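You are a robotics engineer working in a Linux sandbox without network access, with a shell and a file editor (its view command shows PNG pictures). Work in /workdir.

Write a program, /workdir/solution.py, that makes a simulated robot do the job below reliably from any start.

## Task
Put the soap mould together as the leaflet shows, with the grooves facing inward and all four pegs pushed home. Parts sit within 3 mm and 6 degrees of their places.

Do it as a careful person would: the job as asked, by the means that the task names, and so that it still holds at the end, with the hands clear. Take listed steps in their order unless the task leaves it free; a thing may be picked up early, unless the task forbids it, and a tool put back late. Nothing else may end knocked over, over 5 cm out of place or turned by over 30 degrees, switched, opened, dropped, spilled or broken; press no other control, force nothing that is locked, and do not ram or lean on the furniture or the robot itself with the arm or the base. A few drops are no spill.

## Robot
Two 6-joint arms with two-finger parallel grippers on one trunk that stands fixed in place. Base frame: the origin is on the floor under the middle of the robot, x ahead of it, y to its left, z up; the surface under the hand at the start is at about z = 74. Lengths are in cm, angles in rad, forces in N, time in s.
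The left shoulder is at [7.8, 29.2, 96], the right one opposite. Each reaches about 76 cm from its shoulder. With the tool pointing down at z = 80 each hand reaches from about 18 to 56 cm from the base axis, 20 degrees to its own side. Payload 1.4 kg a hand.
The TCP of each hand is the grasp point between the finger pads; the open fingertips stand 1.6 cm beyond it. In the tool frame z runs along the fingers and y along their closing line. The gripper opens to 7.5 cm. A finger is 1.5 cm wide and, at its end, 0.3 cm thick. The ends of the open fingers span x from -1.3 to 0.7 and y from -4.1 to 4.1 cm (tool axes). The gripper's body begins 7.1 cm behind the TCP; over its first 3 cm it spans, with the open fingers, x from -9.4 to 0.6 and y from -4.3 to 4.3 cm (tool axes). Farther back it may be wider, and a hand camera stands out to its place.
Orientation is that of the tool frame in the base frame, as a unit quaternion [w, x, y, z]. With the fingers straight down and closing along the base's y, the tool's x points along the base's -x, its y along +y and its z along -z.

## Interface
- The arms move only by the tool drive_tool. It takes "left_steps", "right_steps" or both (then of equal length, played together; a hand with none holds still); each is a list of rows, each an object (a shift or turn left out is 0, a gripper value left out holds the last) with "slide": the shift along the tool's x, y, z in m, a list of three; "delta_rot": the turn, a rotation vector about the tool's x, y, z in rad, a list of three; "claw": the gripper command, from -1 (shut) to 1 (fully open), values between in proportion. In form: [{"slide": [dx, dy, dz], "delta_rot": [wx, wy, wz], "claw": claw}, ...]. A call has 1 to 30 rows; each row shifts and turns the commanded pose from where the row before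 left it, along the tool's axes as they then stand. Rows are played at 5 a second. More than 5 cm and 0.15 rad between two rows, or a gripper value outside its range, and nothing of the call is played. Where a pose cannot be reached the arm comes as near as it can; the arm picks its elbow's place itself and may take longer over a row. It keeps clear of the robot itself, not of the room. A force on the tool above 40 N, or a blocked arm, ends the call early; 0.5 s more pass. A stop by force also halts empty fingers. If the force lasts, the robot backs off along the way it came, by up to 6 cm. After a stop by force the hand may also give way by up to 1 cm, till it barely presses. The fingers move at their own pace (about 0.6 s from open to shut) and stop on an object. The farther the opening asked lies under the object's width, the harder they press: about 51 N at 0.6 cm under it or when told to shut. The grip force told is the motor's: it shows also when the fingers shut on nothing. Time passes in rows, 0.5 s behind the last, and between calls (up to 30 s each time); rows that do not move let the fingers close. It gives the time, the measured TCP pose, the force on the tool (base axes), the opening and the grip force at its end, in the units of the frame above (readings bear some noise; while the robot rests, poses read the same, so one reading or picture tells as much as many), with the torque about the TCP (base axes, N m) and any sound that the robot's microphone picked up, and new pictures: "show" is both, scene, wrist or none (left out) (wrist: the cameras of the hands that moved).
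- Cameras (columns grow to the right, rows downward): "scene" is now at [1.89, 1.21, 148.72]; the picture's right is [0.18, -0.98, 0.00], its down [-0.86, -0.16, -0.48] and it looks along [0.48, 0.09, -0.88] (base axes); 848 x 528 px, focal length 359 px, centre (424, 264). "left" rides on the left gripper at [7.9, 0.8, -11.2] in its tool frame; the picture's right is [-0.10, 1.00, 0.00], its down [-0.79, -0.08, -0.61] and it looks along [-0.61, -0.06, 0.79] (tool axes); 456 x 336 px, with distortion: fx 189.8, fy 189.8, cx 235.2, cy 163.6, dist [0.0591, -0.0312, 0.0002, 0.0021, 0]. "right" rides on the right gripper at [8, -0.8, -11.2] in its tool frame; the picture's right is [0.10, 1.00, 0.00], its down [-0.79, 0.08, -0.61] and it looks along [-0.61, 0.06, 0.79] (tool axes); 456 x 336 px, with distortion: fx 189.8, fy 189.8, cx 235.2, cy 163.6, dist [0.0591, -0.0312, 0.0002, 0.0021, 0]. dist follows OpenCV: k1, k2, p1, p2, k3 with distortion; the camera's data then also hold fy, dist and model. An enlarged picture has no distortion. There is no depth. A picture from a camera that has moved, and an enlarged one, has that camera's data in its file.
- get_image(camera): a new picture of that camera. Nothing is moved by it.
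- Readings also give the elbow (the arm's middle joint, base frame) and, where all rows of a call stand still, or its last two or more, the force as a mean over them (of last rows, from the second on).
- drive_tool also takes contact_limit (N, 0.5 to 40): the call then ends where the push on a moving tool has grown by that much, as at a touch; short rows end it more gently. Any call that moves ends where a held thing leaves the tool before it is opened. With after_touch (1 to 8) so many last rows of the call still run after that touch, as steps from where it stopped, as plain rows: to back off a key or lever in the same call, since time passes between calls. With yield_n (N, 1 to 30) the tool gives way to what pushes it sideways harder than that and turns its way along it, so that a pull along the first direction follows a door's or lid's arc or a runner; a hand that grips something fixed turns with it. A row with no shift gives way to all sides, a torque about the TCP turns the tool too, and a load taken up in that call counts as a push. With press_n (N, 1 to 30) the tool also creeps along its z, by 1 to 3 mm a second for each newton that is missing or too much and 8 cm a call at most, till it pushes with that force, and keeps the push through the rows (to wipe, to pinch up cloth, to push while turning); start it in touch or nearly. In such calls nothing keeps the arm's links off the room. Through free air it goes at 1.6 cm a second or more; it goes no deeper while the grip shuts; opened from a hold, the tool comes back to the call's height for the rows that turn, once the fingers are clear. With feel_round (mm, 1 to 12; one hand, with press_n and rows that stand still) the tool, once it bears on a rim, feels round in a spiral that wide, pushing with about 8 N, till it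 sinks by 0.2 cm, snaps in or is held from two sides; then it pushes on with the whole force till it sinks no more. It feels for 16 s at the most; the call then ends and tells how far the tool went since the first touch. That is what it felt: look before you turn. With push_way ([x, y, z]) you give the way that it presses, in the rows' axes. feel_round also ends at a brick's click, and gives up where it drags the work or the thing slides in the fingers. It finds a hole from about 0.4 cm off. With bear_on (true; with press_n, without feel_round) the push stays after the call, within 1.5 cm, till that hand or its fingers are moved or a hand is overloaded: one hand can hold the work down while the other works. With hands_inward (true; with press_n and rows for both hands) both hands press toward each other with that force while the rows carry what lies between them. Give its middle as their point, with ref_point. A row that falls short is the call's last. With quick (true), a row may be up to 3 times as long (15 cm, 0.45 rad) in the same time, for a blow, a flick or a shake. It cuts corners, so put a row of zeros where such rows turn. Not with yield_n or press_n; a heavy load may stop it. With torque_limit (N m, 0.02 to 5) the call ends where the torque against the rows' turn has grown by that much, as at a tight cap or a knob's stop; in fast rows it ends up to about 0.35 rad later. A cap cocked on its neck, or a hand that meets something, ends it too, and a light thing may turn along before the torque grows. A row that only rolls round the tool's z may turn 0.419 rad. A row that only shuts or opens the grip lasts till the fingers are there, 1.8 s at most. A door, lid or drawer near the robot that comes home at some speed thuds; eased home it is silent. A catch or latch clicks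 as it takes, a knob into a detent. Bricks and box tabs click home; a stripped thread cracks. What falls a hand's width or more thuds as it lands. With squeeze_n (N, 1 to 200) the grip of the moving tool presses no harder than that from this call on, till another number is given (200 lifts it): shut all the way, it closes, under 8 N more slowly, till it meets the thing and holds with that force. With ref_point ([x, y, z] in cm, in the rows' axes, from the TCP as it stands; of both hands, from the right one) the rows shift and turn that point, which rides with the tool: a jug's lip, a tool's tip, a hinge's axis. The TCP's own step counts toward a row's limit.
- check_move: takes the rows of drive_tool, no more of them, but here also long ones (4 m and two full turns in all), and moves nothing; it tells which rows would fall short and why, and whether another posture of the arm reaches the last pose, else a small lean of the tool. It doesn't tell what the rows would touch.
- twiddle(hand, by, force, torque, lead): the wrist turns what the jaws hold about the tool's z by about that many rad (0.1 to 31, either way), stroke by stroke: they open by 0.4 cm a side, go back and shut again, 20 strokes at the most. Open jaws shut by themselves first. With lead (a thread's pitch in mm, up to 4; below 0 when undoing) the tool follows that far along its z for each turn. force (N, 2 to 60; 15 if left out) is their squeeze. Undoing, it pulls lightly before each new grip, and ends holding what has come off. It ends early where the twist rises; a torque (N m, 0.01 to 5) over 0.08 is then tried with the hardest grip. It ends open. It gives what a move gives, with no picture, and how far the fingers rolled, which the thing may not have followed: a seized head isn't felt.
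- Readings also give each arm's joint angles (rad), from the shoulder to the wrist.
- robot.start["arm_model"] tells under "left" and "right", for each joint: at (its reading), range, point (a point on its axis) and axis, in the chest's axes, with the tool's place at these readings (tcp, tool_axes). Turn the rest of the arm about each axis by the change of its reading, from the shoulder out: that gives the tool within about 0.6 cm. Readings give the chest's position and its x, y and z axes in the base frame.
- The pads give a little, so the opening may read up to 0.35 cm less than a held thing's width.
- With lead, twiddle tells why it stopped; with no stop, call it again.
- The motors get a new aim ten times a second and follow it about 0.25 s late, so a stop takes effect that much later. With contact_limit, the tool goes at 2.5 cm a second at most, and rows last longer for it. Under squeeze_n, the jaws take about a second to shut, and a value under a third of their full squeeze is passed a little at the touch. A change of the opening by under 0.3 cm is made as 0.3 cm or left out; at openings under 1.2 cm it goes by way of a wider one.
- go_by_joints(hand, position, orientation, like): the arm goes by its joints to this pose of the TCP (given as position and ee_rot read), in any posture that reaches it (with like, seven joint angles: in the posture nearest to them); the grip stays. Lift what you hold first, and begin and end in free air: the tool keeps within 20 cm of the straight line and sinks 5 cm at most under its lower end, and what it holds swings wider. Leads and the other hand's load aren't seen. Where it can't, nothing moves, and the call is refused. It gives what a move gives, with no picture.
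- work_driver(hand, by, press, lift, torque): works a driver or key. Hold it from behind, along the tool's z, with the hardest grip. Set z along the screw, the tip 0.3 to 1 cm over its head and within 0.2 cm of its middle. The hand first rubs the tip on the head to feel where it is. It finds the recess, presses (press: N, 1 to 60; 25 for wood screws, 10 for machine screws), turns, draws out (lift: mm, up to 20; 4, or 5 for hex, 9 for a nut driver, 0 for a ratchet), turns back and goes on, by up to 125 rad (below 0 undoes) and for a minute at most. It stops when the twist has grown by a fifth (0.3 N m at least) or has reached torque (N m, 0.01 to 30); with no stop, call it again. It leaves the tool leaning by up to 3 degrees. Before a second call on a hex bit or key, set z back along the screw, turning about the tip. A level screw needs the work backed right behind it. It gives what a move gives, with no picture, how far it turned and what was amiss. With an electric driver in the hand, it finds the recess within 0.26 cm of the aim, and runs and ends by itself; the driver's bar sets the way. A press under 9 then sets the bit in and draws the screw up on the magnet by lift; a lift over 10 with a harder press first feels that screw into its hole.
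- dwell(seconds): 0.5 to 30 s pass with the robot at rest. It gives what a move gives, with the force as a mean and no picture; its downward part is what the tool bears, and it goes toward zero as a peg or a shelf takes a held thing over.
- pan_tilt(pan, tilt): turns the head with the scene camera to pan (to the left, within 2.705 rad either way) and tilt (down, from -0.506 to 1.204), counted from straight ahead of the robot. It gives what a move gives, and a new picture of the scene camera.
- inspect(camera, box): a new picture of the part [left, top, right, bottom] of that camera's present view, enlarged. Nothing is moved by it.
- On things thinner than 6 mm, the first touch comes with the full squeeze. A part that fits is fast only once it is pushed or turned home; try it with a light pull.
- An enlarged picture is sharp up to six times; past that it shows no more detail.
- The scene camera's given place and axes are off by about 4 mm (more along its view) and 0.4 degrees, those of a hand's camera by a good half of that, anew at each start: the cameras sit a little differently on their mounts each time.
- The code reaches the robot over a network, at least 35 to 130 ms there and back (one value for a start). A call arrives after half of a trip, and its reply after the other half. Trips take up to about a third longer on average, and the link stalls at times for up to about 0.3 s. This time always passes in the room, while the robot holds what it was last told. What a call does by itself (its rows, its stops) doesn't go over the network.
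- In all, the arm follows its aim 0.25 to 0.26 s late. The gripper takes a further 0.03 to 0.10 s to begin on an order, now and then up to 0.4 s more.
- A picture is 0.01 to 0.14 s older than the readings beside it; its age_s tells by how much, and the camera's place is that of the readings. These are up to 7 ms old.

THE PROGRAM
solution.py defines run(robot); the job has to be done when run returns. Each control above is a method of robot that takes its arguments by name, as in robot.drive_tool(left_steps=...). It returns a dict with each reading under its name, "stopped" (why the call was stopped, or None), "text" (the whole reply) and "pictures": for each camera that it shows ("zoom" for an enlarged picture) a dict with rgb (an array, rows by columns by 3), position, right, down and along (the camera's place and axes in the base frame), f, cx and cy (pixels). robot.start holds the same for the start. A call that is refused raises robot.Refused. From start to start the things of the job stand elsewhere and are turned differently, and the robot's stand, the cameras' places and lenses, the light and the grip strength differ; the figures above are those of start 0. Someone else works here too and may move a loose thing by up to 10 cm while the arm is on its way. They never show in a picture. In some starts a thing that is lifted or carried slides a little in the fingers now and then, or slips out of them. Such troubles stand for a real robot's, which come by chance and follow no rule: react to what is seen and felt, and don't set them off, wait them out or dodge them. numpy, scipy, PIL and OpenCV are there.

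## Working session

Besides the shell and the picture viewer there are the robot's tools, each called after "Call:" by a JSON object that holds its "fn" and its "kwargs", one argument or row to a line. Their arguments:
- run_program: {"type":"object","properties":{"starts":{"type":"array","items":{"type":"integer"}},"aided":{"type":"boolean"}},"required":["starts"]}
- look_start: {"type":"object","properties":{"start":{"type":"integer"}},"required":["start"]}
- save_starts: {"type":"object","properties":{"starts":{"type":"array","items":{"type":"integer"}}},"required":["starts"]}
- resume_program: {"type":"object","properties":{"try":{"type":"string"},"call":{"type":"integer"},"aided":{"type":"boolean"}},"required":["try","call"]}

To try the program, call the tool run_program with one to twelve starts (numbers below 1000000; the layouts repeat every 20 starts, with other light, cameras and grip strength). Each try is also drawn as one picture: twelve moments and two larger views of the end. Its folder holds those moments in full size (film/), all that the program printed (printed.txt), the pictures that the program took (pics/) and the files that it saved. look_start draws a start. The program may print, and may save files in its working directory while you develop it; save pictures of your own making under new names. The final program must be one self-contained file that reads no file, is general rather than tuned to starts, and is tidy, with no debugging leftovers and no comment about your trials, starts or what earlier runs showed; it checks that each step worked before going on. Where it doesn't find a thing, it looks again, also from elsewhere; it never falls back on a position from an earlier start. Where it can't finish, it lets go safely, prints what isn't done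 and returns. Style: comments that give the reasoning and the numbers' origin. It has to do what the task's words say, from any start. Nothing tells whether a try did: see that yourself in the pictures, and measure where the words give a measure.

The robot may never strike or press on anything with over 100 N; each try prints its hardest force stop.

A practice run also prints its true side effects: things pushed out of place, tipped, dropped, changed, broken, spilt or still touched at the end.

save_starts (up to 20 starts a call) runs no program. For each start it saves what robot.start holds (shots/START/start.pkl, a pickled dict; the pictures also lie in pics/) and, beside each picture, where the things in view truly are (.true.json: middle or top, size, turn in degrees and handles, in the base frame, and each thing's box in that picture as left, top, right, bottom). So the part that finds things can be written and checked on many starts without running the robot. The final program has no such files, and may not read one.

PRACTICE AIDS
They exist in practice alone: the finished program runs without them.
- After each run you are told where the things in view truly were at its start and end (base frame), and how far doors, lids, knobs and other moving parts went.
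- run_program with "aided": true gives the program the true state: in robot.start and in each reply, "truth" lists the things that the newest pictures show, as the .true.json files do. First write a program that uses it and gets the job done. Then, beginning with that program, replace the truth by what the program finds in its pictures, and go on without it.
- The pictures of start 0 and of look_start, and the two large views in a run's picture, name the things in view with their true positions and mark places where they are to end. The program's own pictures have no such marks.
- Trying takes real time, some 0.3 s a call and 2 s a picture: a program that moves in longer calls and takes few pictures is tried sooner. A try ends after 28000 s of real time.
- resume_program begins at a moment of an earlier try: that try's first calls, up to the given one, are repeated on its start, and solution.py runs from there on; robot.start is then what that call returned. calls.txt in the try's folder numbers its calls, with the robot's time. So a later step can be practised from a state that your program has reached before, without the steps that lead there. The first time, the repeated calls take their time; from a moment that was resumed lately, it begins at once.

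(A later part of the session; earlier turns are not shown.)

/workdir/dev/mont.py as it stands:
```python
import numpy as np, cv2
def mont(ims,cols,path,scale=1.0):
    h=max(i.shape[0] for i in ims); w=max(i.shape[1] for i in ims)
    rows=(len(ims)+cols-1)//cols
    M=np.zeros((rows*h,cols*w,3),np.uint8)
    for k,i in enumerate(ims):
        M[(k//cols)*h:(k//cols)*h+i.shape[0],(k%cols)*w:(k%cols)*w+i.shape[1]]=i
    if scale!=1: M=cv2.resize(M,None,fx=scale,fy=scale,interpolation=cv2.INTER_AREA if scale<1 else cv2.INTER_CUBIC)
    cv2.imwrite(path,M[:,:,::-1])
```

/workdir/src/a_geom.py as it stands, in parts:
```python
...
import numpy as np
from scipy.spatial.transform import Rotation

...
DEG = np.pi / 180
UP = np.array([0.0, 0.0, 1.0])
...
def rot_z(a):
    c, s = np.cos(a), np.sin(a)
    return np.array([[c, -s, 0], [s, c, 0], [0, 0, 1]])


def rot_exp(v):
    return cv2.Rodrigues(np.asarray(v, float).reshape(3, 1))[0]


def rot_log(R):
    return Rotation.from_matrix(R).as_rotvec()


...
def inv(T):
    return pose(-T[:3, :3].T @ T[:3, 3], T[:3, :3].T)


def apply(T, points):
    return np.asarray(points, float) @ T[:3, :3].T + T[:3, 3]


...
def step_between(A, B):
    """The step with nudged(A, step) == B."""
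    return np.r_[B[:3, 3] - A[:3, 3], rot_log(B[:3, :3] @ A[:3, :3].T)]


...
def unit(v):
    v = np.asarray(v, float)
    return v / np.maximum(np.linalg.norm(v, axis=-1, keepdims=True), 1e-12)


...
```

View /workdir/tmp/a.png

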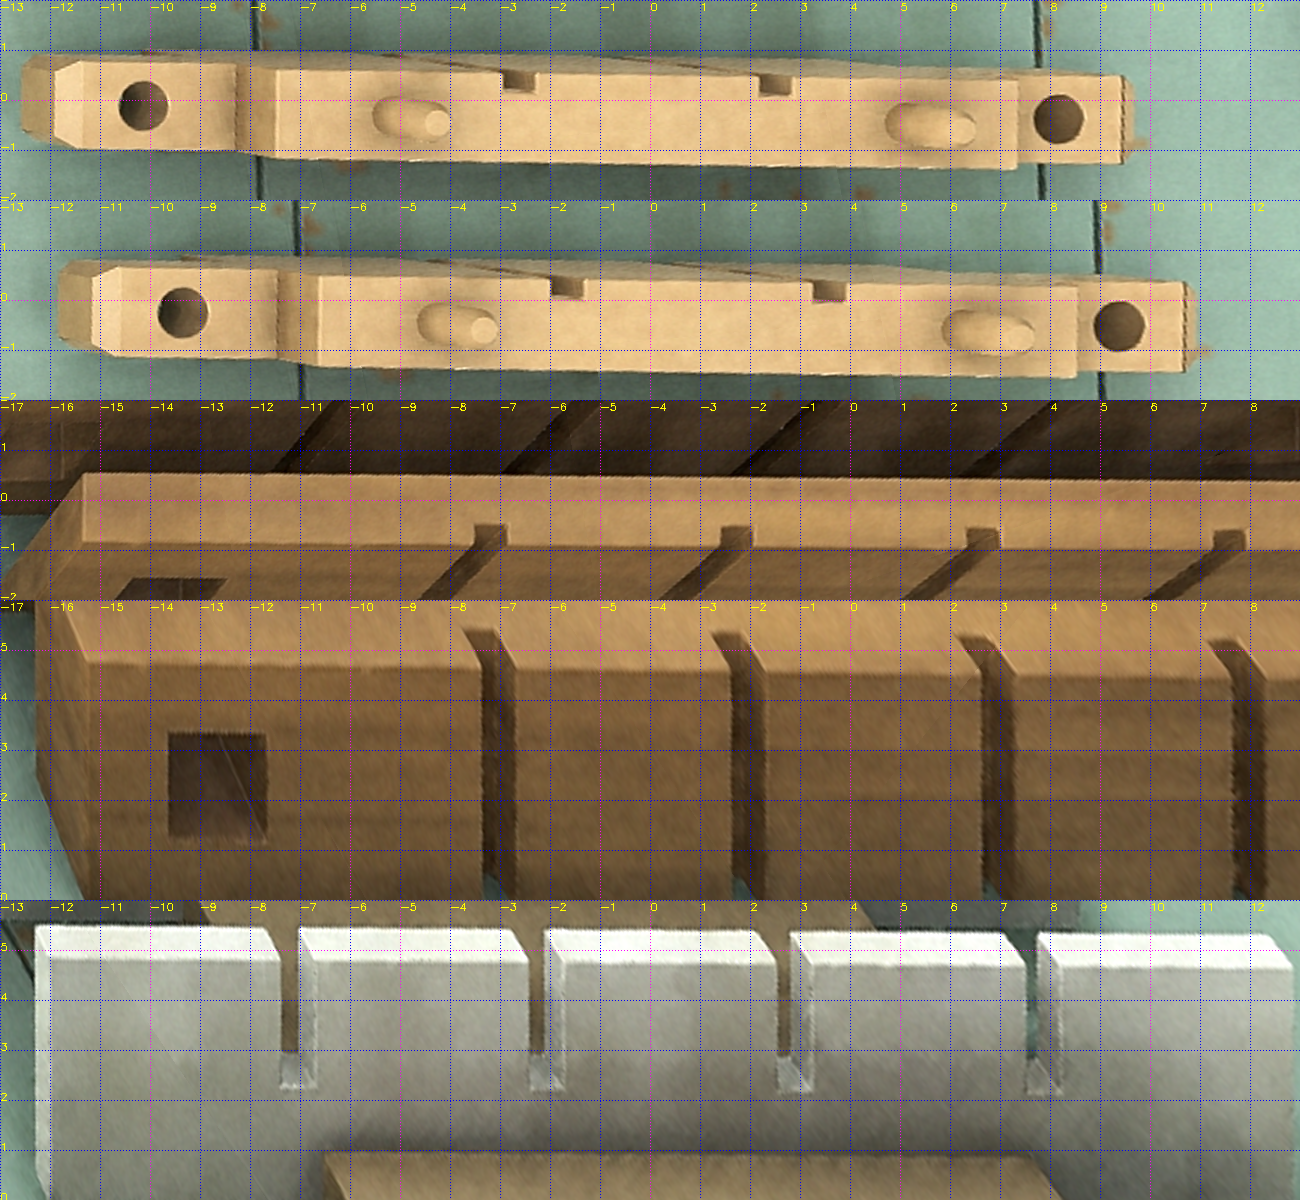

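View /workdir/tmp/b.png

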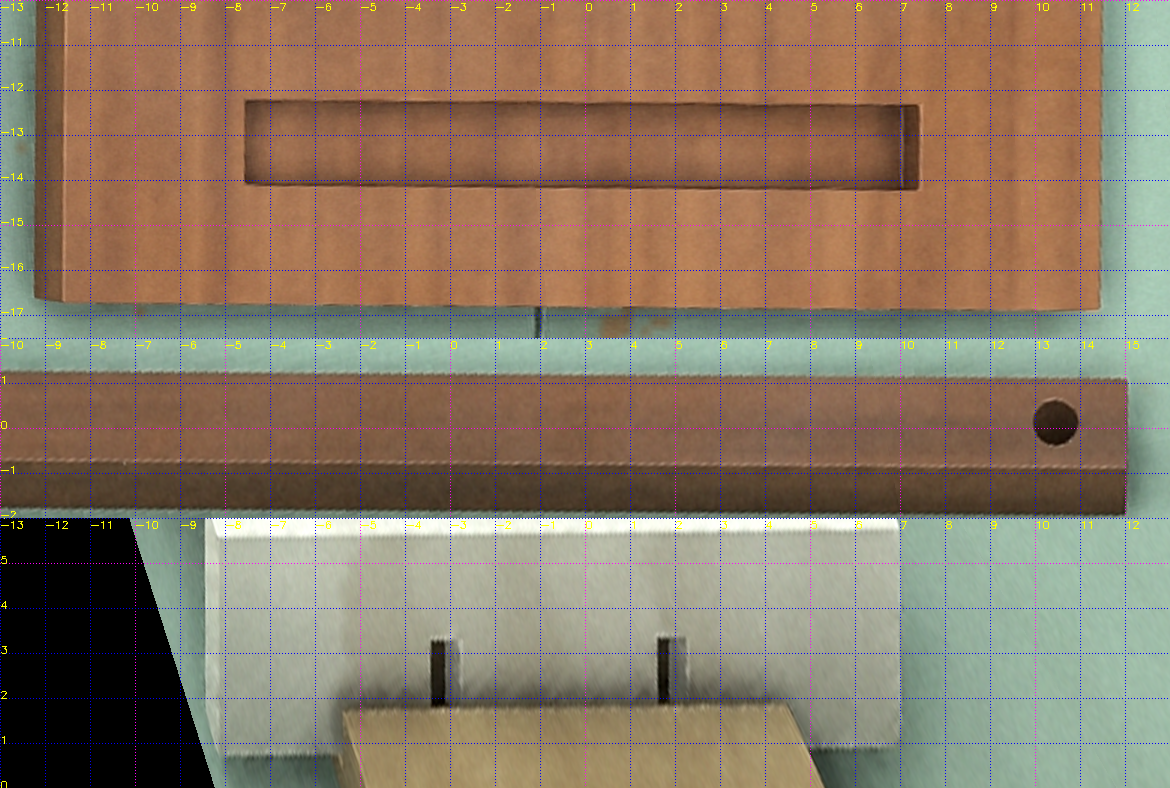

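```bash
cd /workdir; sed -i 's/^from scipy.spatial.transform import Rotation/from scipy.spatial import ConvexHull\nfrom scipy.spatial.transform import Rotation/' src/a_geom.py
cat > src/b_shape.py <<'E'
# ---------------------------------------------------------------------------
# Shapes: convex pieces (for lines of sight and clearance) and sharp edges
# (for matching with pictures).
# ---------------------------------------------------------------------------

UNKNOWN, TABLE, RED_WOOD, PALE_WOOD, BROWN_WOOD, DARK_WOOD, WHITE, RACK_WOOD, ROBOT, HOLE = range(10)


def box(x0, x1, y0, y1, z0, z1):
    return np.sort([[x0, y0, z0], [x1, y1, z1]], axis=0).astype(float)


def corners(b):
    return np.array(list(itertools.product(*b.T)))


def ring(x, y, z, r, n=12):
    a = np.arange(n) * 2 * np.pi / n
    return np.c_[x + r * np.cos(a), y + r * np.sin(a), np.full(n, z)]


class Shape:
    def __init__(self, material):
        self.material = material
        self.hulls, self.edges, self.rims, self.rounds, self.recesses = [], [], [], [], []

    def blocks(self, solid, cuts=(), shaded=True):
        """Add boxes with boxes cut out of them. Cuts lie in the shade unless told otherwise."""
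        every = np.array(list(solid) + list(cuts))
        grid = [np.unique(every[:, :, k].round(4)) for k in range(3)]
        mid = np.stack(np.meshgrid(*[(g[1:] + g[:-1]) / 2 for g in grid], indexing="ij"), -1)

        def within(boxes):
            return sum((((mid > b[0]) & (mid < b[1])).all(-1) for b in boxes), np.zeros(mid.shape[:3])) > 0

        full = within(solid) & ~within(cuts)
        for axis in range(3):
            # A grid line is an edge where one or three of the four cells round it are filled.
            b, c = [k for k in range(3) if k != axis]
            cells = np.pad(full.transpose(b, c, axis), 1).astype(int)
            sharp = (cells[1:, 1:] + cells[:-1, 1:] + cells[1:, :-1] + cells[:-1, :-1]) % 2
            change = np.diff(sharp, axis=2)
            for (i, j, first), (_, _, last) in zip(np.argwhere(change > 0), np.argwhere(change < 0)):
                ends = np.zeros((2, 3))
                ends[:, b], ends[:, c], ends[:, axis] = grid[b][i], grid[c][j], grid[axis][[first, last]]
                self.edges.append(ends)
        todo = full.copy()
        while todo.any():
            low = np.argwhere(todo)[0]
            high = low + 1
            for axis in (2, 0, 1):
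                grow = np.eye(3, dtype=int)[axis]
                while high[axis] < full.shape[axis] and full[tuple(map(slice, low, high + grow))].all():
                    high = high + grow
            todo[tuple(map(slice, low, high))] = False
            self.hulls.append(corners(np.array([[g[i] for g, i in zip(grid, end)] for end in (low, high)])))
        if shaded:
            self.recesses += list(cuts)
        return self

    def hull(self, points):
        self.hulls.append(np.asarray(points, float))
        return self

    def loop(self, points, into=None):
        (self.edges if into is None else into).extend(np.stack([points, np.roll(points, -1, 0)], 1))
        return self

    def turned(self, x, y, profile, creases=()):
        """Add an upright turned piece from (z, radius) pairs; creases lists the pairs that show as circles."""
        for (z0, r0), (z1, r1) in zip(profile, profile[1:]):
            if z1 > z0:
                self.hull(np.vstack([ring(x, y, z0, r0 * 1.01), ring(x, y, z1, r1 * 1.01)]))
                self.rounds.append((x, y, z0, z1, r0, r1))
        for k in creases:
            self.loop(ring(x, y, profile[k][0], profile[k][1] * 1.03))
        return self

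    def bore(self, x, y, z, r):
        """Add the rim of a round hole in an upper face."""
        return self.loop(ring(x, y, z, r * 1.03), self.rims)

    def done(self):
        planes = [np.unique(ConvexHull(h).equations.round(4), axis=0) for h in self.hulls]
        most = max(map(len, planes))
        self.planes = np.array([np.vstack([p] + [p[:1]] * (most - len(p))) for p in planes], np.float32)
        self.vertices = np.vstack(self.hulls)
        self.bounds = np.array([self.vertices.min(0), self.vertices.max(0)])
        # Long edges are cut up, so that the part in view can be picked out, and are sampled more thinly.
        pieces, sparse = [], []
        for a, b in self.edges:
            n = int(np.linalg.norm(b - a) / 1.5) + 1
            stops = np.linspace(a, b, n + 1)
            pieces += list(np.stack([stops[:-1], stops[1:]], 1))
            sparse += [n > 4] * n
        self.segments = np.array(pieces + self.rims).reshape(-1, 2, 3)
        self.sparse = np.array(sparse + [False] * len(self.rims), bool)
        self.is_rim = np.arange(len(self.segments)) >= len(pieces)
        return self

    def outline(self, eye):
        """All edges, with the contour lines of the turned pieces as seen from eye."""
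        lines = []
        for x, y, z0, z1, r0, r1 in self.rounds:
            to_eye = eye[:2] - [x, y]
            slope = (r1 - r0) / (z1 - z0)
            c = (r0 + slope * (eye[2] - z0)) / max(np.hypot(*to_eye), 1e-6)
            if abs(c) < 0.9:
                for a in np.arctan2(to_eye[1], to_eye[0]) + np.array([-1, 1]) * np.arccos(c):
                    lines.append([[x + r * np.cos(a), y + r * np.sin(a), z] for z, r in ((z0, r0), (z1, r1))])
        no = np.zeros(len(lines), bool)
        return np.vstack([self.segments, np.reshape(lines, (-1, 2, 3))]), np.r_[self.sparse, no], np.r_[self.is_rim, no]

    def cast(self, eye, rays):
        """Distance along each unit ray to this shape (inf for a miss) and the normal there."""
        reach, normal = np.full(len(rays), np.inf), np.zeros((len(rays), 3))
        with np.errstate(divide="ignore", invalid="ignore"):
            t = (self.bounds[:, None] - eye) / rays
            near = np.flatnonzero(np.maximum(t.min(0).max(1), 0) <= t.max(0).min(1))
            if not len(near):
                return reach, normal
            n = self.planes[..., :3].transpose(1, 0, 2)
            slope = n @ rays[near].T.astype(np.float32)
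            t = (-(n @ eye + self.planes[..., 3].T))[..., None].astype(np.float32) / slope
        entering = np.where(slope < 0, t, -np.inf)
        enter, leave = entering.max(0), np.where(slope >= 0, t, np.inf).min(0)
        enter[~((enter < leave) & (enter > 0))] = np.inf
        piece, each = enter.argmin(0), np.arange(len(near))
        reach[near] = enter[piece, each]
        normal[near] = self.planes[piece, entering[:, piece, each].argmax(0), :3]
        return reach, normal

    def gap(self, points):
        """Distance of points from the shape, on the low side near corners; negative inside."""
        if not len(points):
            return np.zeros(0)
        planes = self.planes.transpose(1, 0, 2)
        return (planes[..., :3] @ points.T.astype(np.float32) + planes[..., 3:]).max(0).min(0)

    def in_recess(self, points):
        inside = np.zeros(len(points), bool)
        for b in self.recesses:
            inside |= ((points > b[0] - 0.01) & (points < b[1] + 0.01)).all(1)
        return inside


class Node:
    """A frame that rides on a parent: a part, a hand, a camera or a link of an arm."""

    def __init__(self, name, local, shape=None, parent=None):
        self.name, self.local, self.shape, self.parent = name, local, shape, parent

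    @property
    def pose(self):
        return self.local if self.parent is None else self.parent.pose @ self.local

    @pose.setter
    def pose(self, T):
        self.local = T if self.parent is None else inv(self.parent.pose) @ T

    def ride_on(self, parent):
        T = self.pose
        self.parent = parent
        self.pose = T

    def chain(self):
        return [self] + ([] if self.parent is None else self.parent.chain())
E
cat > src/d_fit.py <<'E'
# ---------------------------------------------------------------------------
# Measuring poses: the edges of the models are laid over pictures and the
# frames in doubt are moved until they match.
# ---------------------------------------------------------------------------

# Each material's colour on a level face relative to the table top, as (brightness, red over green,
# yellow over blue) in log units, and the spread of these. Measured in pictures from all three cameras.
TINTS = np.array([
    [0.0, 0.0, 0.0],     # unknown
    [0.0, 0.0, 0.0],     # table
    [-0.45, 0.50, 0.45],   # base
    [0.00, 0.33, 0.45],   # end boards
    [-0.35, 0.40, 0.55],   # side boards
    [-0.60, 0.45, 0.30],   # pegs and battens
    [0.15, 0.16, 0.05],    # dividers
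    [-0.30, 0.30, 0.45],   # racks
    [-1.00, 0.13, -0.05],   # grippers
    [-1.00, 0.35, 0.35],   # holes
])
TINT_SPREAD = np.array([
    [9.0, 9.0, 9.0], [0.5, 0.07, 0.09], [0.5, 0.11, 0.15], [0.45, 0.11, 0.15], [0.55, 0.11, 0.18],
    [0.5, 0.12, 0.15], [0.4, 0.07, 0.09], [0.55, 0.11, 0.18], [0.3, 0.07, 0.08], [0.7, 0.3, 0.3]])
WALL_SHADE, RECESS_SHADE = -0.35, -0.25   # the light comes from above
TABLE_Z = 74.0


def tint_of(rgb):
    r, g, b = np.moveaxis(np.log(np.asarray(rgb, np.float32) + 12), -1, 0)
    return np.stack([(r + g + b) / 3, r - g, (r + g) / 2 - b], -1)


def table_tint(rgb):
    """Tint of the green table top in a picture, or None if too little of it shows."""
    tint = tint_of(cv2.blur(rgb, (3, 3))[::4, ::4]).reshape(-1, 3)
    green = tint[(tint[:, 1] < -0.07) & (tint[:, 1] > -0.35) & (abs(tint[:, 1] * 0.4 + tint[:, 2] + 0.06) < 0.16)]
    if len(green) < 0.04 * len(tint):
        return None
    return np.median(green[green[:, 0] >= np.percentile(green[:, 0], 30)], axis=0)


class View:
    """A picture without distortion and the frame of the camera that took it."""

    def __init__(self, picture, camera, table):
        self.camera, self.table, self.rgb = camera, table, picture["rgb"]
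        self.f = picture["f"]
        self.centre = np.array([picture["cx"], picture["cy"]]) - 0.5
        self.size = np.array(self.rgb.shape[1::-1])
        self.smooth = cv2.GaussianBlur(self.rgb.astype(np.float32), (0, 0), 0.6)

    def pixels(self, points):
        """Pixels and depths of points in the room."""
        local = apply(inv(self.camera.pose), points)
        return local[..., :2] / np.maximum(local[..., 2:], 1e-3) * self.f + self.centre, local[..., 2]

    def rays(self, uv):
        return unit(np.c_[(uv - self.centre) / self.f, np.ones(len(uv))]) @ self.camera.pose[:3, :3].T

    def shows(self, uv, border=3):
        return ((uv > border) & (uv < self.size - 1 - border)).all(-1)

    def colours(self, uv):
        return cv2.remap(self.smooth, uv.astype(np.float32), None, cv2.INTER_LINEAR, borderMode=cv2.BORDER_REPLICATE)


def look_along(eye, rays, things):
    """What the rays from eye meet: distance, material and how much it lies in the shade."""
    with np.errstate(divide="ignore"):
        reach = np.where(rays[:, 2] < 0, (TABLE_Z - eye[2]) / rays[:, 2], np.inf)
    material = np.where(reach < 150, TABLE, UNKNOWN)
    normal, shade = np.tile(UP, (len(rays), 1)), np.zeros(len(rays))
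    for thing in things:
        T = thing.pose
        own_eye, own_rays = apply(inv(T), eye), rays @ T[:3, :3]
        t, n = thing.shape.cast(own_eye, own_rays)
        hit = np.flatnonzero(t < reach)
        reach[hit], normal[hit], material[hit] = t[hit], n[hit] @ T[:3, :3].T, thing.shape.material
        shade[hit] = RECESS_SHADE * thing.shape.in_recess(own_eye + own_rays[hit] * t[hit, None])
    return reach, material, normal, shade + WALL_SHADE * (1 - np.clip(normal[:, 2], 0, 1))


class Marks:
    """Points on the visible model edges in one view, with the picture's edges found across each."""

    PEAKS = 4

    def __init__(self, view, parts, things, spacing):
        self.view, self.parts = view, parts
        eye = view.camera.pose[:3, 3]
        rows = [self._sample(part, k, eye, spacing) for k, part in enumerate(parts)]
        points, along, rim, owner = (np.concatenate(column) for column in zip(*rows))
        uv, depth = view.pixels(points)
        across = along[:, ::-1] * [1, -1]
        rays = view.rays(np.vstack([uv, uv - 1.8 * across, uv + 1.8 * across]))
        found = look_along(eye, rays, things)
        reach, material, normal, shade = (a.reshape(3, len(uv), *a.shape[1:]) for a in found)
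        distance = np.linalg.norm(points - eye, axis=1)
        material[1, rim] = HOLE
        differs = (material[1] != material[2]) | ((normal[1] * normal[2]).sum(1) < 0.9) | (shade[1] != shade[2])
        differs |= abs(reach[1] - reach[2]) > 1.5
        own = np.array([part.shape.material for part in parts])[owner]
        # The robot's model is rough, so edges that run beside it are left out.
        keep = (reach[0] > distance - 0.2) & differs & ((material != ROBOT).all(0) | (own == ROBOT))
        keep &= (reach[1:] > distance - 1.0).all(0)
        self.points, self.uv, self.depth, self.owner = points[keep], uv[keep], depth[keep], owner[keep]
        self.across, self.material, self.shade = across[keep], material[1:, keep], shade[1:, keep]

    def _sample(self, part, k, eye, spacing):
        T = part.pose
        segments, sparse, rim = part.shape.outline(apply(inv(T), eye))
        segments = apply(T, segments)
        uv, depth = self.view.pixels(segments)
        length = np.linalg.norm(uv[:, 1] - uv[:, 0], axis=1)
        good = (depth.min(1) > 2) & self.view.shows(uv, -20).any(1) & (length > 1.5)
        count = np.where(good, np.maximum(np.round(length / spacing / (1 + sparse)), 1), 0).astype(int)
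        index = np.repeat(np.arange(len(count)), count)
        share = (np.arange(len(index)) - (np.cumsum(count) - count)[index] + 0.5) / count[index]
        points = segments[index, 0] + share[:, None] * (segments[index, 1] - segments[index, 0])
        inside = self.view.shows(self.view.pixels(points)[0])
        index = index[inside]
        along = unit(uv[index, 1] - uv[index, 0])
        return points[inside], along, rim[index], np.full(len(index), k)

    def slopes(self, free):
        """Pixels across each edge per step of each free frame, in that frame's own axes."""
        view = self.view
        R = view.camera.pose[:3, :3]
        lean = ((self.uv - view.centre) * self.across).sum(1) / view.f
        pull = np.c_[self.across, -lean] @ R.T * (view.f / self.depth)[:, None]
        J = np.zeros((len(pull), 6 * len(free)))
        for k, node in enumerate(free):
            moves = np.array([node in part.chain() for part in self.parts], float)[self.owner]
            moves -= node in view.camera.chain()
            if moves.any():
                T = node.pose
                own = pull @ T[:3, :3] * moves[:, None]
                J[:, 6 * k:6 * k + 6] = np.c_[own, np.cross(apply(inv(T), self.points), own)]
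        return J

    def search(self, radius):
        """Find the best edges within radius pixels across each mark: offsets and how well they suit."""
        count = len(self.uv)
        if not count:
            self.offset = self.suits = np.zeros((0, self.PEAKS))
            return
        steps = np.arange(-radius - 3, radius + 4)
        line = self.uv[:, None] + steps[:, None] * self.across[:, None]
        along = self.across[:, None, ::-1] * [1, -1]
        colour = sum(self.view.colours(line + k * along) for k in (-1.2, 0, 1.2)) / 3
        change = np.linalg.norm(colour[:, 2:] - colour[:, :-2], axis=2)[:, 1:-1]
        before, here, after = change[:, :-2], change[:, 1:-1], change[:, 2:]
        tint = tint_of(colour) - self.view.table
        sides = tint[:, 1:-5], tint[:, 5:-1]
        contrast = here / (colour[:, 3:-3].mean(2) + 30)
        suits = contrast**2 / (contrast**2 + 0.09**2) * ((here > before) & (here >= after))
        for seen, material, shade in zip(sides, self.material, self.shade):
            expected = TINTS[material] + shade[:, None] * [1, 0, 0]
            off = (((seen - expected[:, None]) / TINT_SPREAD[material][:, None]) ** 2).sum(2)
            suits *= 0.08 + 0.92 * np.exp(-0.25 * off)
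        # Within one material only the shading tells the sides apart, and it tells which is darker.
        darker = np.sign(self.shade[0] - self.shade[1]) * (self.material[0] == self.material[1])
        darker = np.where(self.material[0] == HOLE, -1, darker)
        suits *= np.where(darker[:, None] * (sides[0][..., 0] - sides[1][..., 0]) < 0, 0.15, 1)
        suits *= self.view.shows(line[:, 3:-3], 2)
        best = np.argsort(-suits, axis=1)[:, :self.PEAKS]
        a, b, c, self.suits = (np.take_along_axis(v, best, 1) for v in (before, here, after, suits))
        self.offset = best - radius + np.clip(0.5 * (c - a) / np.maximum(2 * b - a - c, 1e-3), -0.5, 0.5)

    def support(self):
        """For each mark, how good an edge lies right under it (0 to 1)."""
        return (self.suits * np.exp(-0.5 * (self.offset / 1.0) ** 2)).max(1, initial=0)


def own_step(A, B):
    D = inv(A) @ B
    return np.r_[D[:3, 3], rot_log(D[:3, :3])]


class Fit:
    """Moves the frames in `doubt` until the parts' edges match the views.

    doubt maps each frame to its spread along and about its own axes. Afterwards the fit tells how
    well each part is borne out by the pictures and how firmly its pose is fixed.
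    """

    EDGE_PX = 0.7       # scatter of a found edge about its model
    SHARED = 6.0        # neighbouring marks share their errors, so they count for less than they number
    STRAY = 0.12        # weight of "no edge here" beside the edges found

    def __init__(self, views, parts, things, doubt, starts=1, rounds=3, spacing=6):
        self.views, self.parts, self.things, self.free = views, parts, things, list(doubt)
        self.prior = [node.local for node in self.free]
        self.spread = np.concatenate([np.broadcast_to(doubt[node], 6) for node in self.free])
        self.spacing, self.random = spacing, np.random.default_rng(0)
        for k in range(rounds):
            self._round(0.4**k if k < rounds - 1 else 0.0, starts if k < 2 and k < rounds - 1 else 1)
        self._mark(lambda J: 3)

    def _mark(self, radius_for):
        self.marks = [Marks(view, self.parts, self.things, self.spacing) for view in self.views]
        slopes = [marks.slopes(self.free) for marks in self.marks]
        for marks, J in zip(self.marks, slopes):
            marks.search(radius_for(J) if len(J) else 3)
        return np.vstack(slopes)

    def _round(self, width, starts):
        def blur(J):
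            return width * np.sqrt(J**2 @ self.spread**2)

        J = self._mark(lambda J: int(np.clip(2.2 * np.percentile(blur(J), 80) + 4, 4, 45)))
        offset = np.vstack([marks.offset for marks in self.marks]).astype(np.float32)
        suits = np.vstack([marks.suits for marks in self.marks]).astype(np.float32)
        drift = np.concatenate([own_step(T, node.local) for T, node in zip(self.prior, self.free)])
        stiffness = self.spread**-2.0
        steps = self.random.normal(size=(starts, len(drift))) * self.spread * width
        steps[0] = 0
        first = np.minimum(blur(J) * (0.7 if starts == 1 else 0.35), 10)
        for narrowing in (1, 0.75, 0.55, 0.4, 0.27, 0.17, 0.1, 0, 0):
            # Each mark is drawn softly to the edges near it; "near" narrows as the fit settles.
            scatter = (self.EDGE_PX**2 + (first * narrowing) ** 2).astype(np.float32)
            miss = offset - (steps @ J.T).astype(np.float32)[..., None]
            weight = suits * np.exp(miss**2 * (-0.5 / scatter[:, None]))
            total = weight.sum(2)
            scale = 1 / ((total + self.STRAY) * scatter * self.SHARED)
            normal = (J.T * (total * scale)[:, None]) @ J + np.diag(stiffness)
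            pull = ((weight * miss).sum(2) * scale) @ J - (steps + drift) * stiffness
            steps = steps + np.linalg.solve(normal, pull[..., None])[..., 0]
        merit = np.log(total + self.STRAY).sum(1) / self.SHARED - 0.5 * (steps + drift) ** 2 @ stiffness
        best = merit.argmax()
        self.covariance = np.linalg.inv(normal[best])
        for node, step in zip(self.free, steps[best].reshape(-1, 6)):
            node.local = node.local @ pose(step[:3], rot_exp(step[3:]))

    def support(self, part=None, view=None):
        """Mean support and number of the visible marks, of one part or all, in one view or all."""
        found = [marks.support()[slice(None) if part is None else marks.owner == self.parts.index(part)]
                 for marks in self.marks if view in (None, marks.view)]
        found = np.concatenate(found)
        return (found.mean() if len(found) else 0.0), len(found)

    def uncertainty(self, node):
        k = 6 * self.free.index(node)
        return np.sqrt(np.diag(self.covariance)[k:k + 6])
E
cat > dev/shapes_p.py <<'E'
P0=dict(pocket_x=12.9,pocket_w=1.9,pocket_l=15.0,pocket_d=0.6,
 e_len=14.8,e_h=5.6,e_gx=2.55,e_gw=0.66,e_gd=0.4,t_lo=2.2,t_hi=4.0,t_w=1.8,t_ch=0.5,t_cy=0.25,t_cz=0.25,t_len=11.0,hole_x=9.35,hole_r=0.5,dow_x=5.1,dow_r=0.45,dow_r2=0.25,dow_z=6.6,
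 s_g1=2.47,s_g2=7.41,s_gw=0.66,s_gd=0.4,s_hx=12.9,s_hw=1.96,s_lo=1.45,s_hi=3.55,
 l_g1=2.47,l_g2=7.41,l_w=0.7,l_z=2.45,sh_g=2.55,sh_w=0.7,sh_z=2.55,b_x=12.9,b_r=0.5,
 p_r=0.45,p_head=5.4,p_ch=0.2,p_cr=0.6,p_c0=0.15,p_r0=0.65,
 k_l=14.0,k_w=3.2,k_h=2.5,k_p=3.7,k_r=0.55,
 rs_l=9.0,rs_h=2.0,rs_out=1.75,rs_gap=0.7,rs_p=3.7,rl_l=14.0,rl_h=2.0,rl_out=1.75,rl_gap=0.7,rl_p=4.2)
def shapes(P):
    g=type('P',(),P); S={}
    S['base']=Shape(RED_WOOD).blocks([box(-16.5,16.5,-11.5,11.5,0,1.8)],[box(s*g.pocket_x-g.pocket_w/2,s*g.pocket_x+g.pocket_w/2,-g.pocket_l/2,g.pocket_l/2,1.8-g.pocket_d,2) for s in(-1,1)]).done()
    e=Shape(PALE_WOOD); n=g.t_len-g.t_ch
    e.blocks([box(-g.e_len/2,g.e_len/2,-.9,.9,0,g.e_h)]+[box(s*g.e_len/2,s*n,-.9,.9,g.t_lo,g.t_hi) for s in(-1,1)],[box(s*g.e_gx-g.e_gw/2,s*g.e_gx+g.e_gw/2,.9-g.e_gd,1,-1,6) for s in(-1,1)])
    for s in(-1,1):
        a=corners(box(s*n,s*n,-.9,.9,g.t_lo,g.t_hi))[[0,1,3,2]]; b=corners(box(s*g.t_len,s*g.t_len,-.9+g.t_cy,.9-g.t_cy,g.t_lo+g.t_cz,g.t_hi-g.t_cz))[[0,1,3,2]]
        e.hull(np.vstack([a,b])).loop(b); e.edges+=list(np.stack([a,b],1))
        e.bore(s*g.hole_x,0,g.t_hi,g.hole_r); e.turned(s*g.dow_x,0,[(g.e_h,g.dow_r),(g.dow_z,g.dow_r),(7.2,g.dow_r2)],[2])
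    S['end']=e.done()
    S['side']=Shape(BROWN_WOOD).blocks([box(-15.5,15.5,-.7,.7,0,5)],[box(x-g.s_gw/2,x+g.s_gw/2,.7-g.s_gd,1,-1,6) for x in(-g.s_g2,-g.s_g1,g.s_g1,g.s_g2)]+[box(s*g.s_hx-g.s_hw/2,s*g.s_hx+g.s_hw/2,-1,1,g.s_lo,g.s_hi) for s in(-1,1)]).done()
    S['long']=Shape(WHITE).blocks([box(-12.3,12.3,-.25,.25,0,5)],[box(x-g.l_w/2,x+g.l_w/2,-1,1,g.l_z,6) for x in(-g.l_g2,-g.l_g1,g.l_g1,g.l_g2)],False).done()
    S['short']=Shape(WHITE).blocks([box(-7.7,7.7,-.25,.25,0,5)],[box(x-g.sh_w/2,x+g.sh_w/2,-1,1,-1,g.sh_z) for x in(-g.sh_g,g.sh_g)],False).done()
    S['batten']=Shape(DARK_WOOD).blocks([box(-14.5,14.5,-1,1,0,1.3)]).bore(g.b_x,0,1.3,g.b_r).bore(-g.b_x,0,1.3,g.b_r).done()
    S['peg']=Shape(DARK_WOOD).turned(0,0,[(0,g.p_r),(g.p_head,g.p_r),(g.p_head,.8),(7.4-g.p_ch,.8),(7.4,g.p_cr)],[2,3,4]).done()
    k=Shape(RACK_WOOD).blocks([box(-g.k_l/2,g.k_l/2,-g.k_w/2,g.k_w/2,0,g.k_h)])
    for i in range(4): k.bore((i-1.5)*g.k_p,0,g.k_h,g.k_r)
    S['block']=k.done()
    for nm,l,h,o,gp,p,n in(('srack',g.rs_l,g.rs_h,g.rs_out,g.rs_gap,g.rs_p,4),('lrack',g.rl_l,g.rl_h,g.rl_out,g.rl_gap,g.rl_p,2)):
        w=(n-1)/2*p+o
        S[nm]=Shape(RACK_WOOD).blocks([box(-l/2,l/2,-w,w,0,h)],[box(-l,l,(i-(n-1)/2)*p-gp/2,(i-(n-1)/2)*p+gp/2,.6,9) for i in range(n)]).done()
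    return S
E
cat > dev/lib.py <<'E'
import sys,pickle,time,glob,os
sys.path.insert(0,'/workdir/dev')
from mont import mont
for _f in sorted(glob.glob('/workdir/src/[a-z]_*.py')):
    exec(compile(open(_f).read(),_f,'exec'),globals())
exec(open('/workdir/dev/viz.py').read(),globals())
np.set_printoptions(precision=3,suppress=True,linewidth=170)
E
cat > dev/viz.py <<'E'
def draw(marks,scale=2):
    im=cv2.resize(marks.view.rgb,None,fx=scale,fy=scale,interpolation=cv2.INTER_CUBIC); s=marks.support()
    for uv,a,q in zip(marks.uv,marks.across,s):
        c=(uv+.5)*scale-.5; t=a[::-1]*[1,-1]*1.0*scale
        cv2.line(im,tuple(((c-t)*16).astype(int)),tuple(((c+t)*16).astype(int)),(0,255,0) if q>.3 else (255,255,0) if q>.1 else (255,0,255),1,cv2.LINE_AA,4)
    return im
def campose(p): 
    R=np.c_[p['right'],p['down'],p['along']]; u,_,v=np.linalg.svd(R); return pose(p['position'],u@v)
E
cat > dev/cal0.py <<'E'
from lib import *
exec(open('/workdir/dev/shapes_p.py').read())
D=pickle.load(open('/workdir/runs/005_start0/data.pkl','rb'))
S=shapes(P0)
def N(k,x,y,z,yaw): return Node(k,pose([x,y,z],rot_z(yaw*DEG)),S[k])
T=[N('base',40.9,15.8,74,-87),N('end',46.6,-6.4,74,-2),N('end',46.2,-11.4,74,3),N('side',47.9,38,74,179),N('side',45.5,41.5,74,180),N('long',51.6,46.5,74.6,-7),N('long',52.2,50.7,74.6,-7),N('batten',67.5,7.7,74,-96),N('batten',47.2,65.2,74,-32)]
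T+=[N('short',x,y,74.6,17) for x,y in((37.8,-21.5),(38.9,-25),(40,-28.6),(41.1,-32.1))]
T+=[N('peg',x,y,74.5,0) for x,y in((61.2,-20.8),(59.5,-24.1),(57.9,-27.4),(56.3,-30.7))]
T+=[N('block',58.7,-25.75,74,64),N('srack',39.45,-26.8,74,17),N('lrack',51.9,48.6,74,-7)]
cam=Node('cam',campose(D[0][1])); tt=table_tint(D[0][1]['rgb']); print(tt)
V=[View(p,cam,tt) for a,p in D if a=='zoom']
t=time.time()
f=Fit(V,T[:13],T,{cam:[.4]*3+[.5*DEG]*3},starts=10); print(time.time()-t,f.support(),own_step(campose(D[0][1]),cam.local))
d={n:[.1,.1,.002,1e-4,1e-4,.5*DEG] for n in T}; d[cam]=[.2]*3+[.2*DEG]*3
for n in T:
    if n.name in('long','short','peg'): d[n]=[.1,.1,.05,.03,.01,.01]
f=Fit(V,T,T,d,rounds=4); print(time.time()-t,f.support(),own_step(campose(D[0][1]),cam.local))
for n in T: print(n.name,n.pose[:3,3],np.degrees(rot_log(n.pose[:3,:3])),np.round(f.support(n),2))
mont([draw(f.marks[i],1) for i in (2,4,5,7)],2,'/workdir/tmp/a.png')
pickle.dump(([(n.name,n.local) for n in T],cam.local),open('/workdir/tmp/cal0.pkl','wb'))
E
cd dev; python3 cal0.py
```

```text
[ 5.196 -0.165  0.015]
1.490842580795288 (np.float64(0.4875150540208368), 9724) [-0.026 -0.304  0.305 -0.003 -0.004 -0.004]
3.7079999446868896 (np.float64(0.5450075505821187), 11041) [-0.181 -0.191  0.164 -0.002 -0.002 -0.005]
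base [40.901 15.849 74.001] [  0.001   0.    -87.128] [   0.77 1116.  ]
end [46.576 -6.386 74.   ] [ 0.    -0.    -2.545] [  0.42 828.  ]
end [ 46.175 -11.399  74.   ] [-0.    -0.     3.265] [   0.46 1231.  ]
side [47.912 38.089 74.   ] [  0.     -0.002 178.864] [   0.55 1377.  ]
side [45.456 41.549 74.   ] [  -0.001    0.    -179.923] [   0.51 1141.  ]
long [51.614 46.623 74.585] [ 0.303  0.237 -6.915] [   0.61 1052.  ]
long [52.128 50.76  74.59 ] [-0.069  0.196 -6.935] [   0.66 1092.  ]
batten [67.578  7.649 74.   ] [  0.     -0.    -96.033] [  0.67 457.  ]
batten [47.248 65.313 74.   ] [ -0.     -0.    -31.597] [  0.63 523.  ]
short [ 37.798 -21.561  74.573] [-0.524  0.106 16.914] [  0.6 295. ]
short [ 38.889 -25.1    74.575] [-0.458 -0.018 16.956] [  0.54 238.  ]
short [ 39.982 -28.643  74.591] [-0.565  0.002 16.941] [  0.55 160.  ]
short [ 41.07  -32.187  74.585] [-0.551  0.023 16.901] [  0.61 162.  ]
peg [ 61.181 -20.834  74.495] [-0.023  0.024 -0.003] [  0.48 126.  ]
peg [ 59.519 -24.153  74.506] [ 0.056  0.196 -0.002] [  0.48 107.  ]
peg [ 57.902 -27.452  74.505] [ 0.321  0.12  -0.001] [ 0.51 66.  ]
peg [ 56.286 -30.764  74.504] [ 0.463  0.059 -0.001] [ 0.48 66.  ]
block [ 58.751 -25.809  74.   ] [ 0.     0.    63.994] [  0.21 253.  ]
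srack [ 39.529 -26.963  74.   ] [-0.    -0.    16.989] [  0.19 307.  ]
lrack [51.902 48.841 74.   ] [ 0.     0.    -7.105] [  0.28 444.  ]
```

View /workdir/tmp/a.png

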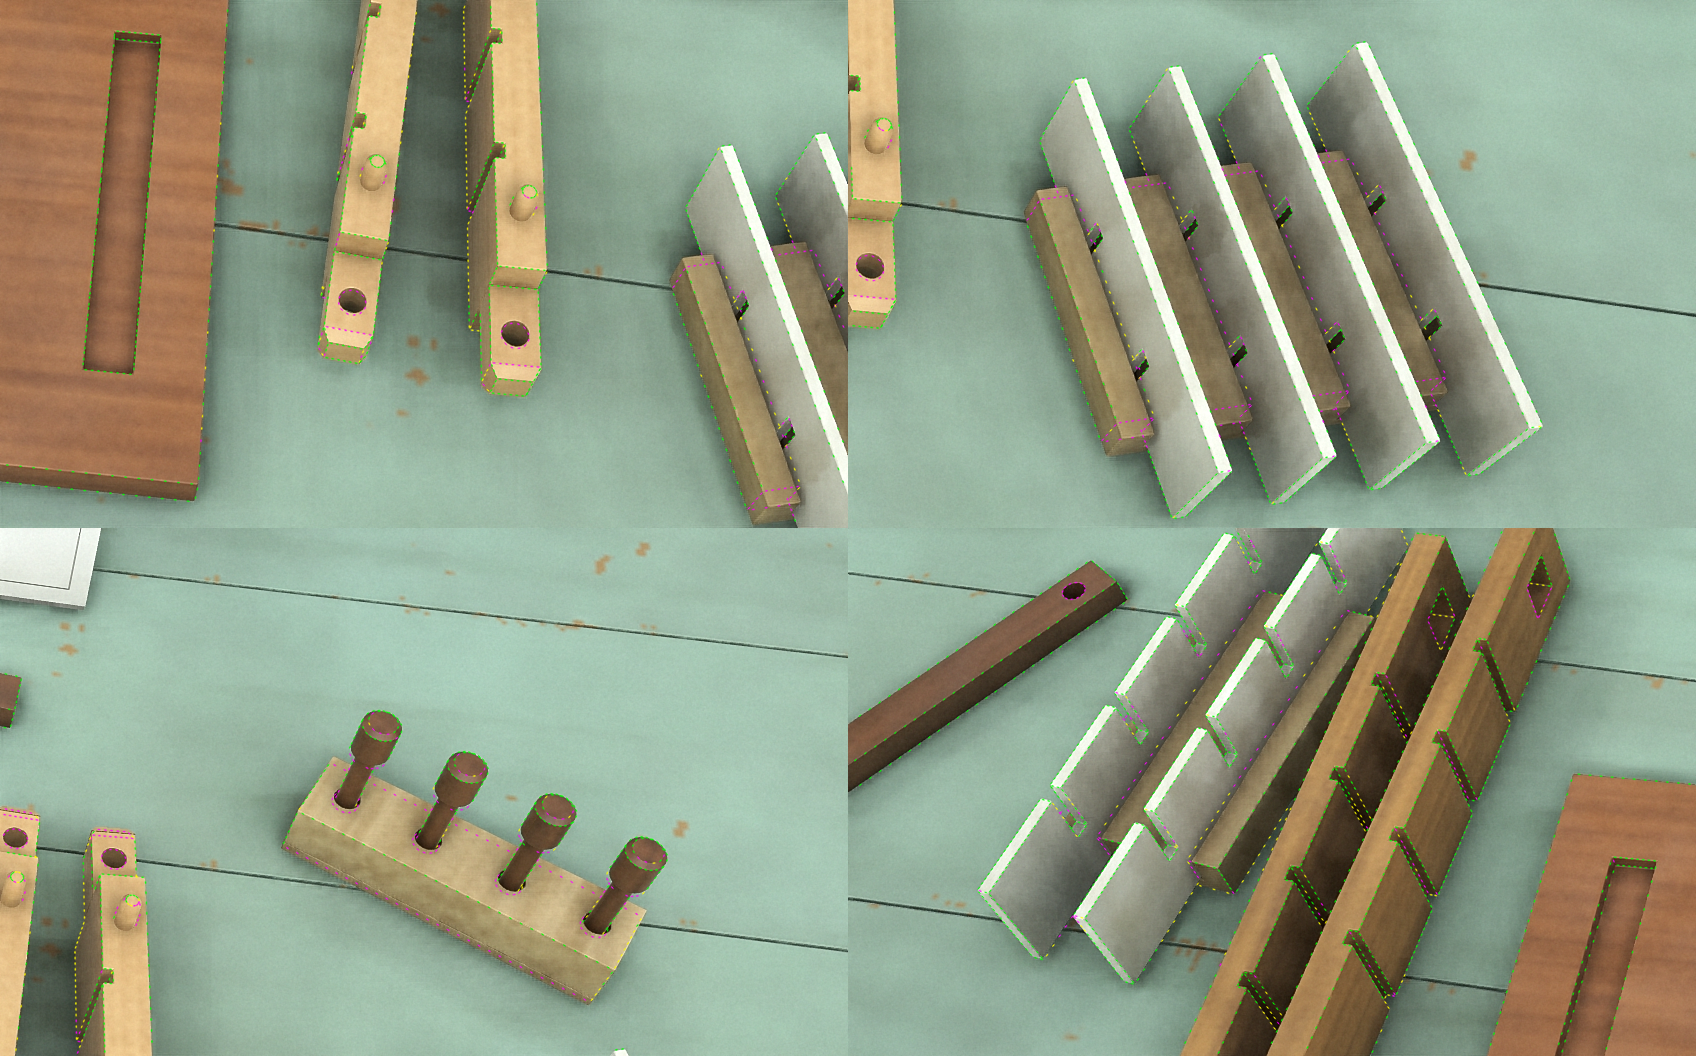

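```bash
cd /workdir/dev; cat > cal1.py <<'E'
from lib import *
exec(open('/workdir/dev/shapes_p.py').read())
D=pickle.load(open('/workdir/runs/005_start0/data.pkl','rb'))
S=shapes(P0)
L,camT=pickle.load(open('/workdir/tmp/cal0.pkl','rb'))
T=[Node(k,l,S[k]) for k,l in L]
G=Shape(ROBOT).blocks([box(-9.4,.6,-6,6,-12,-7)]).done()
W=[(a,p) for a,p in D if a in('L','R')]; out=[]; ims=[]
for i in range(0,len(W),2):
    p,p2=W[i][1],W[i+1][1]
    hand=Node('h',p['T'].copy(),G); cam=Node('c',inv(p['T'])@campose(p),None,hand); tt=table_tint(p['rgb'])
    v=View(p,cam,tt); t=time.time()
    f=Fit([v],T,T+[hand],{hand:[.5]*3+[3*DEG]*3},starts=60,rounds=4,spacing=8); s1=f.support(); t=time.time()-t
    f=Fit([v,View(p2,cam,tt)],T,T+[hand],{hand:[.1]*3+[.3*DEG]*3},rounds=3)
    e=own_step(p['T'],hand.pose); w=step_between(p['T'],hand.pose)
    print(p['side'][0],np.degrees(p['q']).round(),'own',e[:3].round(2),np.degrees(e[3:]).round(2),'world',w[:3].round(2),np.degrees(w[3:]).round(2),np.round([s1[0],f.support()[0],t],2))
    out.append(hand.local); ims.append(draw(f.marks[0],1))
    if i in(0,16): print(cam.local,tt)
mont(ims[:12],4,'/workdir/tmp/a.png'); pickle.dump(out,open('/workdir/tmp/cal1.pkl','wb'))
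E
python3 cal1.py
```

```text
r [26. 49. 53. 78. -0. 27.] own [ 0.33 -0.05  0.23] [-0.56 -1.4  -2.22] world [-0.33 -0.04 -0.23] [ 0.54 -1.41  2.22] [0.44 0.45 0.2 ]
[[  0.098  -0.787  -0.609   8.013]
 [  0.995   0.077   0.06   -0.537]
 [ -0.     -0.612   0.791 -11.204]
 [  0.      0.      0.      1.   ]] [ 5.113 -0.166  0.008]
r [27. 50. 60. 70.  0. 27.] own [ 0.33 -0.01  0.23] [-0.84 -1.93 -2.26] world [-0.33 -0.01 -0.23] [ 0.84 -1.93  2.26] [0.42 0.43 0.19]
r [27. 50. 60. 70.  0. 27.] own [ 0.33 -0.03  0.27] [-0.63 -1.56 -2.23] world [-0.33 -0.03 -0.27] [ 0.62 -1.56  2.23] [0.41 0.46 0.19]
r [24. 58. 40. 63.  8. 23.] own [ 0.38 -0.04 -0.05] [-0.54 -1.41 -2.15] world [-0.38 -0.04 -0.08] [-0.21 -1.42  2.19] [0.48 0.45 0.12]
r [ 25.  31.  87.  67.   9. 115.] own [ 0.44 -0.49  0.04] [-1.51  1.11 -1.82] world [-0.49  0.42 -0.12] [ 1.12 -1.17  2.05] [0.41 0.42 0.19]
r [ 25.  31.  87.  67.   9. 115.] own [ 0.44 -0.49  0.06] [-1.48  1.11 -1.68] world [-0.49  0.42 -0.14] [ 1.11 -1.16  1.91] [0.41 0.43 0.17]
r [ 6. 29. 95. 55.  0. -8.] own [ 0.2  -0.27  0.18] [ 0.24 -2.02 -1.93] world [-0.13 -0.31 -0.18] [ 0.28 -2.01  1.93] [0.36 0.37 0.19]
r [ 7. 50. 57. 49.  3.  6.] own [ 0.31 -0.5  -0.13] [-0.28 -1.69 -2.23] world [-0.34 -0.5  -0.01] [-0.68 -1.68  2.14] [0.42 0.39 0.11]
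l [-21.  35.  77.  68.   0. -21.] own [ 0.22 -0.13  0.03] [ 1.42 -2.22  0.15] world [-0.22 -0.13 -0.03] [-1.43 -2.22 -0.14] [0.53 0.54 0.23]
[[ -0.097  -0.787  -0.609   7.936]
 [  0.995  -0.077  -0.06    0.756]
 [  0.     -0.612   0.791 -11.206]
 [  0.      0.      0.      1.   ]] [ 5.185 -0.174 -0.013]
l [-35.  46.  69.  53.  -8. -34.] own [ 0.33 -0.28 -0.2 ] [ 1.6  -1.54  0.08] world [-0.37 -0.28  0.11] [-1.53 -1.54 -0.48] [0.45 0.45 0.16]
l [-39.  60.  37.  83.  -0.  51.] own [-0.42 -0.02  0.2 ] [-1.46 -1.24  0.01] world [-0.02 -0.42 -0.2 ] [-1.24 -1.46 -0.01] [0.36 0.39 0.16]
l [15. 28. 98. 54. -0. 16.] own [0.08 0.56 0.02] [ 0.44 -2.63  0.19] world [-0.08  0.56 -0.02] [-0.45 -2.62 -0.2 ] [0.4  0.42 0.18]
l [17. 53. 50. 76. -0. 17.] own [0.14 0.44 0.1 ] [ 0.34 -2.79  0.25] world [-0.14  0.44 -0.1 ] [-0.34 -2.78 -0.26] [0.52 0.47 0.15]
l [ 11.  13. 118.  37. -22. -61.] own [-0.26  0.4  -0.21] [ 2.76 -0.13 -0.93] world [-0.35  0.25  0.3 ] [-0.64 -2.82 -0.31] [0.51 0.51 0.14]
l [  9.  32.  91.  44. -22. -59.] own [-0.28  0.45 -0.29] [ 2.68 -0.15 -1.01] world [-0.38  0.28  0.39] [-0.83 -2.73 -0.22] [0.51 0.53 0.14]
l [  9.  32.  91.  44. -22. -59.] own [-0.29  0.44 -0.27] [ 2.68 -0.16 -0.99] world [-0.36  0.29  0.37] [-0.83 -2.73 -0.24] [0.51 0.54 0.14]
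```

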